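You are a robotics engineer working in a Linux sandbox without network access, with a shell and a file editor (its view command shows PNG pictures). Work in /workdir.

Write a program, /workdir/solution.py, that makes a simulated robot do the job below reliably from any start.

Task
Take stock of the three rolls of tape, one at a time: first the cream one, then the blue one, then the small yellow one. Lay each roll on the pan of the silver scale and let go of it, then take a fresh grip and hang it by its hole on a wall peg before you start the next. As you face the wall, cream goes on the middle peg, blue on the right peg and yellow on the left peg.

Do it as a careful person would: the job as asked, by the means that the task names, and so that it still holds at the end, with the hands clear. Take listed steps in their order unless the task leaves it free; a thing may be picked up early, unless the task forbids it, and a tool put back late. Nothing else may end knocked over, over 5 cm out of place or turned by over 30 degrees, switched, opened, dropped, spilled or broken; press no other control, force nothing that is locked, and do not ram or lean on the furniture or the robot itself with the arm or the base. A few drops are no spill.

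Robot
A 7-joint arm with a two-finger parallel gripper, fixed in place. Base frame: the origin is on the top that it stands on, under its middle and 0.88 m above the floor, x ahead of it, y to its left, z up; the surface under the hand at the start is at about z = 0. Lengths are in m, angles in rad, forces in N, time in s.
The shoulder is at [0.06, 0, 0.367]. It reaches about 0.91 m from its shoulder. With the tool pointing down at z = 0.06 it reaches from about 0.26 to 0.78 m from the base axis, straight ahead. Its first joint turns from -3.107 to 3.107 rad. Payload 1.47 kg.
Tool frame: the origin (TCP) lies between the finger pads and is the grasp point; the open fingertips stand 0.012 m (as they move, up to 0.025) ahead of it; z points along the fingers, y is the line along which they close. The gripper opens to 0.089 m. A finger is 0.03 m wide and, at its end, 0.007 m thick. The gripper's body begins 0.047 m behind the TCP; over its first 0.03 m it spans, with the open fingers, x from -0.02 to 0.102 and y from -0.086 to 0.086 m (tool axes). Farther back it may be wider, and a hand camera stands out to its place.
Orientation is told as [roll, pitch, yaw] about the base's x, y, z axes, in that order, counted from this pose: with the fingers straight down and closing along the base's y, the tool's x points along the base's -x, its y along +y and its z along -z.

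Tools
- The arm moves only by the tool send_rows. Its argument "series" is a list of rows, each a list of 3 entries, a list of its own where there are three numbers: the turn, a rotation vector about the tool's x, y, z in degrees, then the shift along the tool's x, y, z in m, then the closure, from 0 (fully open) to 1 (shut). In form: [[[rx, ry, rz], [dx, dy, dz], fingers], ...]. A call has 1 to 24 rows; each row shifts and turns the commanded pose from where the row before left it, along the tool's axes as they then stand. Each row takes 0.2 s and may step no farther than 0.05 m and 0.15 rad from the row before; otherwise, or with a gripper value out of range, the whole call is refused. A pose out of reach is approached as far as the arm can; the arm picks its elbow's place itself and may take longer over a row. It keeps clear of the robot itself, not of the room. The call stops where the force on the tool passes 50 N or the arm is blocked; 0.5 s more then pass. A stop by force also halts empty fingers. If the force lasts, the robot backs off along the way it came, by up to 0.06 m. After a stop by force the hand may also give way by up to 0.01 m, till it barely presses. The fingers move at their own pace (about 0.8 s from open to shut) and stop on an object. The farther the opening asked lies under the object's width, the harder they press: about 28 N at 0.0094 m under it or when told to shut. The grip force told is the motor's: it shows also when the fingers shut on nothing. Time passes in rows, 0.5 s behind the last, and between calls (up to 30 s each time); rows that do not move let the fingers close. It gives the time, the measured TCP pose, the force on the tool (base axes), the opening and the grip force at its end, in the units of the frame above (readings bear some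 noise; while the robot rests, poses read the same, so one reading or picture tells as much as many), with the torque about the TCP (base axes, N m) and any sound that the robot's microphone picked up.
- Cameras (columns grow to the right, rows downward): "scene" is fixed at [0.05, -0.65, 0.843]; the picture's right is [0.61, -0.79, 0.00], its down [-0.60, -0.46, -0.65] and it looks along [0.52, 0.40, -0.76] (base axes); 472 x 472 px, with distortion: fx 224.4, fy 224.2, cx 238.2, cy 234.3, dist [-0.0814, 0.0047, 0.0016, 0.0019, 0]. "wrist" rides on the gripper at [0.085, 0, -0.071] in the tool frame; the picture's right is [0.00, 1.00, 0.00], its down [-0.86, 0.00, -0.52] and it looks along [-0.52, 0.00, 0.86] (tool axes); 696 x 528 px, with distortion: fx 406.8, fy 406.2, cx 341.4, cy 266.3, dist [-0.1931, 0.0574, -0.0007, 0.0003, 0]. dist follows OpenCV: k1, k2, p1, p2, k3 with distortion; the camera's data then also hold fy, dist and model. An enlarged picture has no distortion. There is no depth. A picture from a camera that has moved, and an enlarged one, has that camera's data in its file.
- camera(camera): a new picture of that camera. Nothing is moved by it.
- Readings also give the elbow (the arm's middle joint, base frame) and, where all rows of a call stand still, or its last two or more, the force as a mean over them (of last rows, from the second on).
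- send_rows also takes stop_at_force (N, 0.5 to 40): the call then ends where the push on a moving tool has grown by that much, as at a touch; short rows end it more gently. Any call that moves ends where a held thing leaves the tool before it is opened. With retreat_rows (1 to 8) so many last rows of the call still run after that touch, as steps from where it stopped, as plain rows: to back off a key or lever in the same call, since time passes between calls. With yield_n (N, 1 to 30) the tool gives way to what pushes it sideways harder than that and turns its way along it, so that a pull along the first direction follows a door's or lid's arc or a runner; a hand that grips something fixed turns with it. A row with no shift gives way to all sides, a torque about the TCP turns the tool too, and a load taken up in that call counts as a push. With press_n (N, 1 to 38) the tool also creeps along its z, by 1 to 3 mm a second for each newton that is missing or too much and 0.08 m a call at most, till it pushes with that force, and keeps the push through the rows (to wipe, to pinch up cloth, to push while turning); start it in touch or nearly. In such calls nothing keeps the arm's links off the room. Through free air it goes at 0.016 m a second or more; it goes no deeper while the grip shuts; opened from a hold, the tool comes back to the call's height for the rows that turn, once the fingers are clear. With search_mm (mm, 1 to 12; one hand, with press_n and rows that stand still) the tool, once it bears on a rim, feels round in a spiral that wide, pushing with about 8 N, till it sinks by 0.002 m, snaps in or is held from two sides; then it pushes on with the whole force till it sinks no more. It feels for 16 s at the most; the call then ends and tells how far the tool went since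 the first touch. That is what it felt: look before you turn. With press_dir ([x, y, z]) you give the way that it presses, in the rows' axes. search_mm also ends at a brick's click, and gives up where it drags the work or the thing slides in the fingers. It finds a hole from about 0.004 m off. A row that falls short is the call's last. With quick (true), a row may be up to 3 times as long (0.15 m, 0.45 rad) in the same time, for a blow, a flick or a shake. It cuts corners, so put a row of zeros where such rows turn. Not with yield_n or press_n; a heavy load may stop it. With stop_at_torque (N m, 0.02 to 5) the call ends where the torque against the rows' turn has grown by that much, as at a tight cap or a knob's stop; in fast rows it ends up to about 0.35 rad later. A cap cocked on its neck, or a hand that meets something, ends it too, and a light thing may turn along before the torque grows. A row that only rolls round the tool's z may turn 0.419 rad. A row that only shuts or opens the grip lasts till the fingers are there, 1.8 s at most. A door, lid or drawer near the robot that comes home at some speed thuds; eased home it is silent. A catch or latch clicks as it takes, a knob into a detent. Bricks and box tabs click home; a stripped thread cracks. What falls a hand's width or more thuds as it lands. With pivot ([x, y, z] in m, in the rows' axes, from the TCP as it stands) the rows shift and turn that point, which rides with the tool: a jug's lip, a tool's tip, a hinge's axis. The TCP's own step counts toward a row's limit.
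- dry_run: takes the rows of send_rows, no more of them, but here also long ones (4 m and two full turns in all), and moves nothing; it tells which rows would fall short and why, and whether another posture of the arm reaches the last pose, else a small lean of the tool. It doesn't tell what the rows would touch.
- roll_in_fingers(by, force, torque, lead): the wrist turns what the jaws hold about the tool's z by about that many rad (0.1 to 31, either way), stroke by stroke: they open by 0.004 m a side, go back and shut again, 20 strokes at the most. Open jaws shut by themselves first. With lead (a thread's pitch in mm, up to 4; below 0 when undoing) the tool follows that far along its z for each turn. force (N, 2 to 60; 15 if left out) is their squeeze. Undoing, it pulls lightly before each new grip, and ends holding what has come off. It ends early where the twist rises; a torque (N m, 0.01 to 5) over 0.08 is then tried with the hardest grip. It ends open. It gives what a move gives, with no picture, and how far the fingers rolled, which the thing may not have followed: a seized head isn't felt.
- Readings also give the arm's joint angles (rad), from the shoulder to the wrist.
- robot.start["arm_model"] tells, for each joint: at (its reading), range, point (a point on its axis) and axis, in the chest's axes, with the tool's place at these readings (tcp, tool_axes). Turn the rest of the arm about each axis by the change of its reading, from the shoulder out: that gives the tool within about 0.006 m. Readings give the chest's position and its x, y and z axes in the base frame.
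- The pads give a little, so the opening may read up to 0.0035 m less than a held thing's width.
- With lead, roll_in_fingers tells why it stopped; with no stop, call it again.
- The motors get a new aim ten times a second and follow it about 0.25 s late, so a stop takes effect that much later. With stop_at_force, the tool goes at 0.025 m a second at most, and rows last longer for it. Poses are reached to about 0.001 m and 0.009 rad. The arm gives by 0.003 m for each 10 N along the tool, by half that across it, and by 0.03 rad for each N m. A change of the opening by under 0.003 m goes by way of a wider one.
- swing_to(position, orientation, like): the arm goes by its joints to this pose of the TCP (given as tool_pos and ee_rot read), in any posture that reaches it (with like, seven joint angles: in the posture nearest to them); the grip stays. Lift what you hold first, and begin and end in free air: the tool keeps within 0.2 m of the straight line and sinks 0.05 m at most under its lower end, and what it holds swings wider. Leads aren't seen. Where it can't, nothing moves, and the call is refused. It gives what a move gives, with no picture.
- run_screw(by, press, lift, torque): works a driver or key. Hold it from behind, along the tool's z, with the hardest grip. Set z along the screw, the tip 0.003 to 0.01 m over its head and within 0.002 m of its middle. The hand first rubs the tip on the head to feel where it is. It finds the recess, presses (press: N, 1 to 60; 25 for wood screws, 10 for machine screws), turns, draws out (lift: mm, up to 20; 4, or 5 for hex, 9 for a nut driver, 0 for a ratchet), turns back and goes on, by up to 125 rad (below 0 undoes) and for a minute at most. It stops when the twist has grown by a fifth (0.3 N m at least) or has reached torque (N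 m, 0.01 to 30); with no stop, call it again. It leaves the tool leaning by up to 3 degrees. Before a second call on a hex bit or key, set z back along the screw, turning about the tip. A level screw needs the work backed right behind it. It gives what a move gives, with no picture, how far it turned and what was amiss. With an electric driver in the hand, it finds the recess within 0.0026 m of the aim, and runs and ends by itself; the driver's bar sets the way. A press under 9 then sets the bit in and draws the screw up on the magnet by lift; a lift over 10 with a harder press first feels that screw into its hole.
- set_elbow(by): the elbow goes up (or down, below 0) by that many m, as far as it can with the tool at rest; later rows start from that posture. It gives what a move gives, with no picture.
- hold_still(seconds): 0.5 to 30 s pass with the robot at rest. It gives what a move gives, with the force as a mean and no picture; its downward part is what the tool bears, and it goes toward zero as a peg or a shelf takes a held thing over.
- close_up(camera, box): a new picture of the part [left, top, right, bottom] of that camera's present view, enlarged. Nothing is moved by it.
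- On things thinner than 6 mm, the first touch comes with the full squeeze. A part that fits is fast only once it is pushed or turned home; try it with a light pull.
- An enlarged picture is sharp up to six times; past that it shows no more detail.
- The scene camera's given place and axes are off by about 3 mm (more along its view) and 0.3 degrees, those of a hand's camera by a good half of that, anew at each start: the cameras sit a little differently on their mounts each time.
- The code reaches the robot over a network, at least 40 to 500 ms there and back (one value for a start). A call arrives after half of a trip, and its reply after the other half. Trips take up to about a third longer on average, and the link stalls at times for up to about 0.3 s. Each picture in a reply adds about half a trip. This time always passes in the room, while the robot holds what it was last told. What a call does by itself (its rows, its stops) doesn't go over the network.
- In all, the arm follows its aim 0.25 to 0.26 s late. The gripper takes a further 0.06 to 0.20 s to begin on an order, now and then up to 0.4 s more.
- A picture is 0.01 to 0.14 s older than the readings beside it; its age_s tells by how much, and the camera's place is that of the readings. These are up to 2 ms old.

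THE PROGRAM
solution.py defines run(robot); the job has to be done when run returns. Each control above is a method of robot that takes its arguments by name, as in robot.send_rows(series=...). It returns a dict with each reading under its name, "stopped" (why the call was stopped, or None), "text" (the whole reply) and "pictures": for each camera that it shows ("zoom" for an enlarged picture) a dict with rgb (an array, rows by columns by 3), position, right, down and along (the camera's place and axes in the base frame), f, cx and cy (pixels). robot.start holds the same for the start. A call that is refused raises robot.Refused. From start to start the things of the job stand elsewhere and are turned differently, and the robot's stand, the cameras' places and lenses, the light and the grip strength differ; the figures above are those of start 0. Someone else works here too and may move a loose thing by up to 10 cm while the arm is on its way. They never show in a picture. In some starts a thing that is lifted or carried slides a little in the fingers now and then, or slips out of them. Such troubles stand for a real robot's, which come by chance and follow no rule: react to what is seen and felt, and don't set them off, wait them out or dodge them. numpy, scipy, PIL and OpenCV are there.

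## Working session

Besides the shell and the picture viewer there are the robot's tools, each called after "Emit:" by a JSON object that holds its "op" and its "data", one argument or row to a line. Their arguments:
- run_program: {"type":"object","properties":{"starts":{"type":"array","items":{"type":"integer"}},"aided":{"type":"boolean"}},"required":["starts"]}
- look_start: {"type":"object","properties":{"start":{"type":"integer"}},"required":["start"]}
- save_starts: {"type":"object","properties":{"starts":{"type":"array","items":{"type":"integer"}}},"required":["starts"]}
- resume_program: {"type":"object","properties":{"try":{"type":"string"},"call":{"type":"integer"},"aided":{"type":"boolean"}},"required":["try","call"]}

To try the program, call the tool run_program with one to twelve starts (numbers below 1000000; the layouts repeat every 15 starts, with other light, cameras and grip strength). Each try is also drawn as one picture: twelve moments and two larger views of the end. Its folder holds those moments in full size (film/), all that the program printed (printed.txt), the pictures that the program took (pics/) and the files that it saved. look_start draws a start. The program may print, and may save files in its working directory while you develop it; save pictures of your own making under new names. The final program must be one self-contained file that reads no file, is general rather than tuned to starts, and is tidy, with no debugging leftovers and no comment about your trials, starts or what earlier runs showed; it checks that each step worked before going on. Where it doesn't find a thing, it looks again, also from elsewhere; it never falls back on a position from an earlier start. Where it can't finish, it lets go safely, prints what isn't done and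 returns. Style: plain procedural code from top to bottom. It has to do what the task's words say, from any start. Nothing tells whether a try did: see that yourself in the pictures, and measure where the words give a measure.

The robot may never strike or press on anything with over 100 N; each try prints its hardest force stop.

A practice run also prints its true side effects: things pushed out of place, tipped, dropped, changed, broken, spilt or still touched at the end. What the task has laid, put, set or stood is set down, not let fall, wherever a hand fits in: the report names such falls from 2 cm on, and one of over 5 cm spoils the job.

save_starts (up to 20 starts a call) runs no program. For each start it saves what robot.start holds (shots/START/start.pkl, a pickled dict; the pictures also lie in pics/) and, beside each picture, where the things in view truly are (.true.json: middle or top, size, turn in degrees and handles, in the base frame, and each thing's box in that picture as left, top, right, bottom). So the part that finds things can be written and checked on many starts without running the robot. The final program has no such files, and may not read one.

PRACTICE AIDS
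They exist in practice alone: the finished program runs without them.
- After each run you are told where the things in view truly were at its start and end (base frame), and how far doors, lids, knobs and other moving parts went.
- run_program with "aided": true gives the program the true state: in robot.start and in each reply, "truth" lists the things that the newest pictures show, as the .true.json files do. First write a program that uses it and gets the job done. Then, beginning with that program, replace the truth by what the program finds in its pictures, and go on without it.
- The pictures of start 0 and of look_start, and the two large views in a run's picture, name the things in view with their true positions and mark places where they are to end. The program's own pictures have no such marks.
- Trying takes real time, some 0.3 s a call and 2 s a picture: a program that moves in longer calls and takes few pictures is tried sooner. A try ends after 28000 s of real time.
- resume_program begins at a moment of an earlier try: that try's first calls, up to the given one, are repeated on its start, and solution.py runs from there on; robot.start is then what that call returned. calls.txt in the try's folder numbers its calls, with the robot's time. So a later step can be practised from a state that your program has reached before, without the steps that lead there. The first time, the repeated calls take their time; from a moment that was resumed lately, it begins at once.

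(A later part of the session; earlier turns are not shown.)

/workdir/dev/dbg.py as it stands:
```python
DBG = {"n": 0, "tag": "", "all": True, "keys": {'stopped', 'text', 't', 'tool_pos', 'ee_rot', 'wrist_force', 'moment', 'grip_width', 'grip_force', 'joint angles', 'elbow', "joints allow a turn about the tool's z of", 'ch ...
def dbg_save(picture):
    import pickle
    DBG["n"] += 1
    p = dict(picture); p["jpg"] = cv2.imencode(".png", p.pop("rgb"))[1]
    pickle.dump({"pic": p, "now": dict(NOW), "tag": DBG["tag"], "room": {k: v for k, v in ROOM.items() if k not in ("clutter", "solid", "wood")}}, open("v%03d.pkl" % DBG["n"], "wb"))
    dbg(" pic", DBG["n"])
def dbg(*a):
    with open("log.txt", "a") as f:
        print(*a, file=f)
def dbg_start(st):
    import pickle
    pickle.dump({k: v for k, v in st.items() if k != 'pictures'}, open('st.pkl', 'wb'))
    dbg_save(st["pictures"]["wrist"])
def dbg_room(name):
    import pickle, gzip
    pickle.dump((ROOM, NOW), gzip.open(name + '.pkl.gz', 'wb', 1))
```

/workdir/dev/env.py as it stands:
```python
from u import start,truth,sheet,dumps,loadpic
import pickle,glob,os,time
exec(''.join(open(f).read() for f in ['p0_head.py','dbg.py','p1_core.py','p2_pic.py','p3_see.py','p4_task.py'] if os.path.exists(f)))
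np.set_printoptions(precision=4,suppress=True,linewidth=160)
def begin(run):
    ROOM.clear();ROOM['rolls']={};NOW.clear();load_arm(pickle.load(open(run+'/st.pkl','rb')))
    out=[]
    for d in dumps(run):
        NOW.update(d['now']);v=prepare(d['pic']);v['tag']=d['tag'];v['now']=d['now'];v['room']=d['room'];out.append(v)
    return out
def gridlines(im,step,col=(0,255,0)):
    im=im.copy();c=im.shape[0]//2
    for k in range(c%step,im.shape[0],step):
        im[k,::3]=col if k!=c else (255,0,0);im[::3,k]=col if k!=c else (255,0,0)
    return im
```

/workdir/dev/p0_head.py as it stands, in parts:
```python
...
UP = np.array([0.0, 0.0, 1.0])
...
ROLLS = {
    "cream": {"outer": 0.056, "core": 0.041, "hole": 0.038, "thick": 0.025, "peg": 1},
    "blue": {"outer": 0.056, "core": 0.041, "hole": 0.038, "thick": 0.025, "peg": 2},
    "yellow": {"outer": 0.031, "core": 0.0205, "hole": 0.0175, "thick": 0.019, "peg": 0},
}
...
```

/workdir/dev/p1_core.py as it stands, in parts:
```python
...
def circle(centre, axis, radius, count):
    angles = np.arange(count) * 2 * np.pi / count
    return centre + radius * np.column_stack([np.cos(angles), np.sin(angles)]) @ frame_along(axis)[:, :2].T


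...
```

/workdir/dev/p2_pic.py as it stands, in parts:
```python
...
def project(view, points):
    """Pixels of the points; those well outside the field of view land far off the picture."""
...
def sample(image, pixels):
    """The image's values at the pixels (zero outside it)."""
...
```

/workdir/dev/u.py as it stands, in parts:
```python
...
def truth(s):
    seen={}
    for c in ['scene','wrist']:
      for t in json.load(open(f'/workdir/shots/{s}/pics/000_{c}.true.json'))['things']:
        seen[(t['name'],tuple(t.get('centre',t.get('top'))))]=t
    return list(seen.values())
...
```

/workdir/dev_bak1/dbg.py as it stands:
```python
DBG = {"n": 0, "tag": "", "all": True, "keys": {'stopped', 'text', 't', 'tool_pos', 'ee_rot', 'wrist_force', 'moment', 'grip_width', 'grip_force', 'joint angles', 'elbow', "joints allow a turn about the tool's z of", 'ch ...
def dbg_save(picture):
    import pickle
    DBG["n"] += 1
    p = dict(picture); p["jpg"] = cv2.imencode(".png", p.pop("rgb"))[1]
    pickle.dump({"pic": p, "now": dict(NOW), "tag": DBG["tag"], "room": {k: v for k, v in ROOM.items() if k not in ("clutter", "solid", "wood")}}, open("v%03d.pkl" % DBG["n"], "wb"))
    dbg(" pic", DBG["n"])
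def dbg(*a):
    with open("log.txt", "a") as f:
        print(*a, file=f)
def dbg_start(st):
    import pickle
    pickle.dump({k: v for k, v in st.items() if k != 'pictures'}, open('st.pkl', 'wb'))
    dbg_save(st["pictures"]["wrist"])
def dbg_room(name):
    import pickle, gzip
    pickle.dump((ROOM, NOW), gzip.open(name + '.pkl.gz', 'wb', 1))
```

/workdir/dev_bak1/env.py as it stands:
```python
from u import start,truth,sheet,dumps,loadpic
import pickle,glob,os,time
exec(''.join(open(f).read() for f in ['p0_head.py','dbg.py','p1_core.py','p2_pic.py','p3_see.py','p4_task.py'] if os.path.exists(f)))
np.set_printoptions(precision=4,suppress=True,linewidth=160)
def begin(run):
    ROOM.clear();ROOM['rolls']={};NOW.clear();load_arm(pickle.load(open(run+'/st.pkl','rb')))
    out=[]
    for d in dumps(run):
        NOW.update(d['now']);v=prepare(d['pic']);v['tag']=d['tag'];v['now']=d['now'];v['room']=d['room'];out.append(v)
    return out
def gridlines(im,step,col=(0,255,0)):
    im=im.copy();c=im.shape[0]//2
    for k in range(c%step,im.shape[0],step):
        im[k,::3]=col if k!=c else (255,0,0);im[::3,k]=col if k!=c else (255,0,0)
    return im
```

View /tmp/a.png

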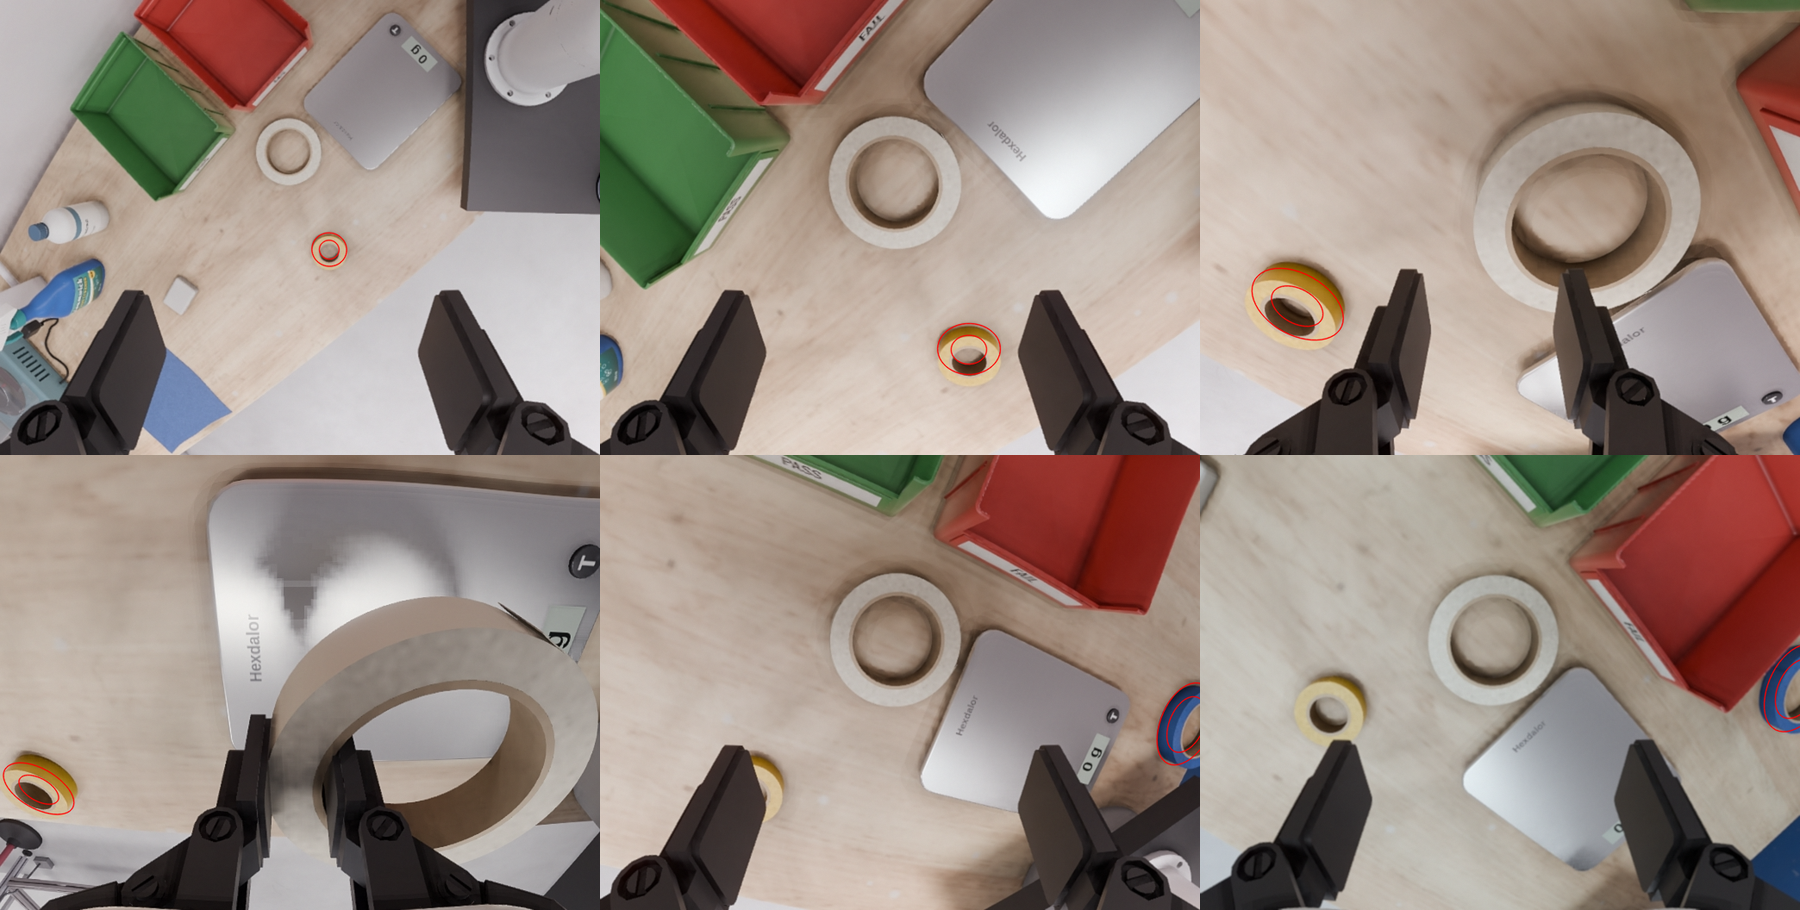

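```bash
cd /workdir/dev; cat > t13.py <<'E'
from env import *
from multiprocessing import Pool
def job(s):
    run=f'../runs/009_start{s}';V=begin(run);out=[]
    T=truth(s);rolls=[t for t in T if 'tape' in t['name'] and 'goal' not in t['name']]
    for name in ('yellow','cream'):
        c0=V[9]['room']['rolls'][name][0];size=ROLLS[name]
        tr=min([np.array(t['centre']) for t in rolls],key=lambda c:np.linalg.norm(c-c0))
        F=[];W=[]
        for i,v in enumerate(V[:13]):
            px=project(v,circle(tr+size['thick']/2*UP,UP,(size['outer']+size['core'])/2,24));ok=sample(v['free'],px)>.99
            if ok.mean()>.7:
                F.append(np.median(sample(v['colour'],px)[ok],0));px=project(v,circle(tr*[1,1,0],UP,size['outer']+.025,24));W.append(np.median(sample(v['colour'],px),0))
        F=np.array(F);W=np.array(W)
        out.append(f'{s} {name} face {F.min(0).round(2)} {F.max(0).round(2)}  around {W.min(0).round(2)} {W.max(0).round(2)}')
    return '\n'.join(out)
for o in Pool(2).map(job,[0,1,3,4,5,6,7,8,9,10,11,12]): print(o)
E
python t13.py | sort -k2,2 -s
```

```text
0 cream face [5.03 0.04 0.02] [5.31 0.21 0.02]  around [4.76 0.13 0.02] [5.17 0.2  0.02]
1 cream face [5.17 0.04 0.02] [5.31 0.05 0.02]  around [5.03 0.11 0.01] [5.18 0.17 0.02]
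3 cream face [5.23 0.04 0.02] [5.32 0.04 0.02]  around [5.15 0.12 0.02] [5.24 0.12 0.02]
4 cream face [5.15 0.04 0.02] [5.27 0.08 0.02]  around [4.95 0.15 0.01] [5.12 0.25 0.01]
5 cream face [5.29 0.04 0.02] [5.37 0.06 0.02]  around [5.15 0.13 0.01] [5.26 0.18 0.01]
6 cream face [5.23 0.05 0.01] [5.39 0.07 0.01]  around [4.98 0.17 0.01] [5.22 0.26 0.01]
7 cream face [4.99 0.06 0.01] [5.16 0.09 0.02]  around [4.83 0.14 0.01] [5.03 0.17 0.01]
8 cream face [5.22 0.04 0.02] [5.41 0.04 0.02]  around [5.11 0.13 0.02] [5.33 0.14 0.02]
9 cream face [5.33 0.05 0.02] [5.41 0.06 0.02]  around [5.21 0.13 0.01] [5.32 0.16 0.02]
10 cream face [5.16 0.05 0.02] [5.35 0.08 0.02]  around [4.95 0.14 0.02] [5.18 0.26 0.02]
11 cream face [5.26 0.05 0.02] [5.33 0.06 0.02]  around [5.16 0.13 0.01] [5.25 0.15 0.02]
12 cream face [5.16 0.05 0.02] [5.33 0.06 0.02]  around [4.97 0.14 0.02] [5.25 0.19 0.02]
0 yellow face [5.05 0.36 0.1 ] [5.19 0.55 0.17]  around [5.09 0.11 0.02] [5.23 0.18 0.02]
1 yellow face [4.91 0.38 0.1 ] [5.08 0.74 0.23]  around [4.96 0.15 0.01] [5.1  0.24 0.02]
3 yellow face [5.18 0.34 0.09] [5.2  0.35 0.09]  around [5.23 0.11 0.02] [5.26 0.11 0.02]
4 yellow face [5.23 0.3  0.08] [5.28 0.32 0.08]  around [5.25 0.11 0.01] [5.3  0.12 0.02]
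5 yellow face [5.06 0.46 0.12] [5.11 0.7  0.21]  around [5.12 0.14 0.01] [5.17 0.2  0.02]
6 yellow face [5.11 0.49 0.12] [5.21 0.52 0.14]  around [5.18 0.17 0.01] [5.27 0.18 0.01]
7 yellow face [4.92 0.33 0.07] [5.05 0.48 0.13]  around [4.97 0.13 0.01] [5.1  0.15 0.01]
8 yellow face [5.14 0.42 0.11] [5.25 0.46 0.13]  around [5.24 0.12 0.02] [5.34 0.13 0.02]
9 yellow face [5.12 0.36 0.09] [5.26 0.57 0.17]  around [5.23 0.14 0.02] [5.33 0.16 0.02]
10 yellow face [5.13 0.32 0.08] [5.27 0.51 0.15]  around [5.19 0.12 0.01] [5.3  0.16 0.02]
11 yellow face [5.17 0.3  0.08] [5.25 0.34 0.09]  around [5.23 0.11 0.02] [5.3  0.11 0.02]
12 yellow face [5.1  0.33 0.08] [5.23 0.52 0.15]  around [5.14 0.12 0.01] [5.27 0.13 0.02]
```

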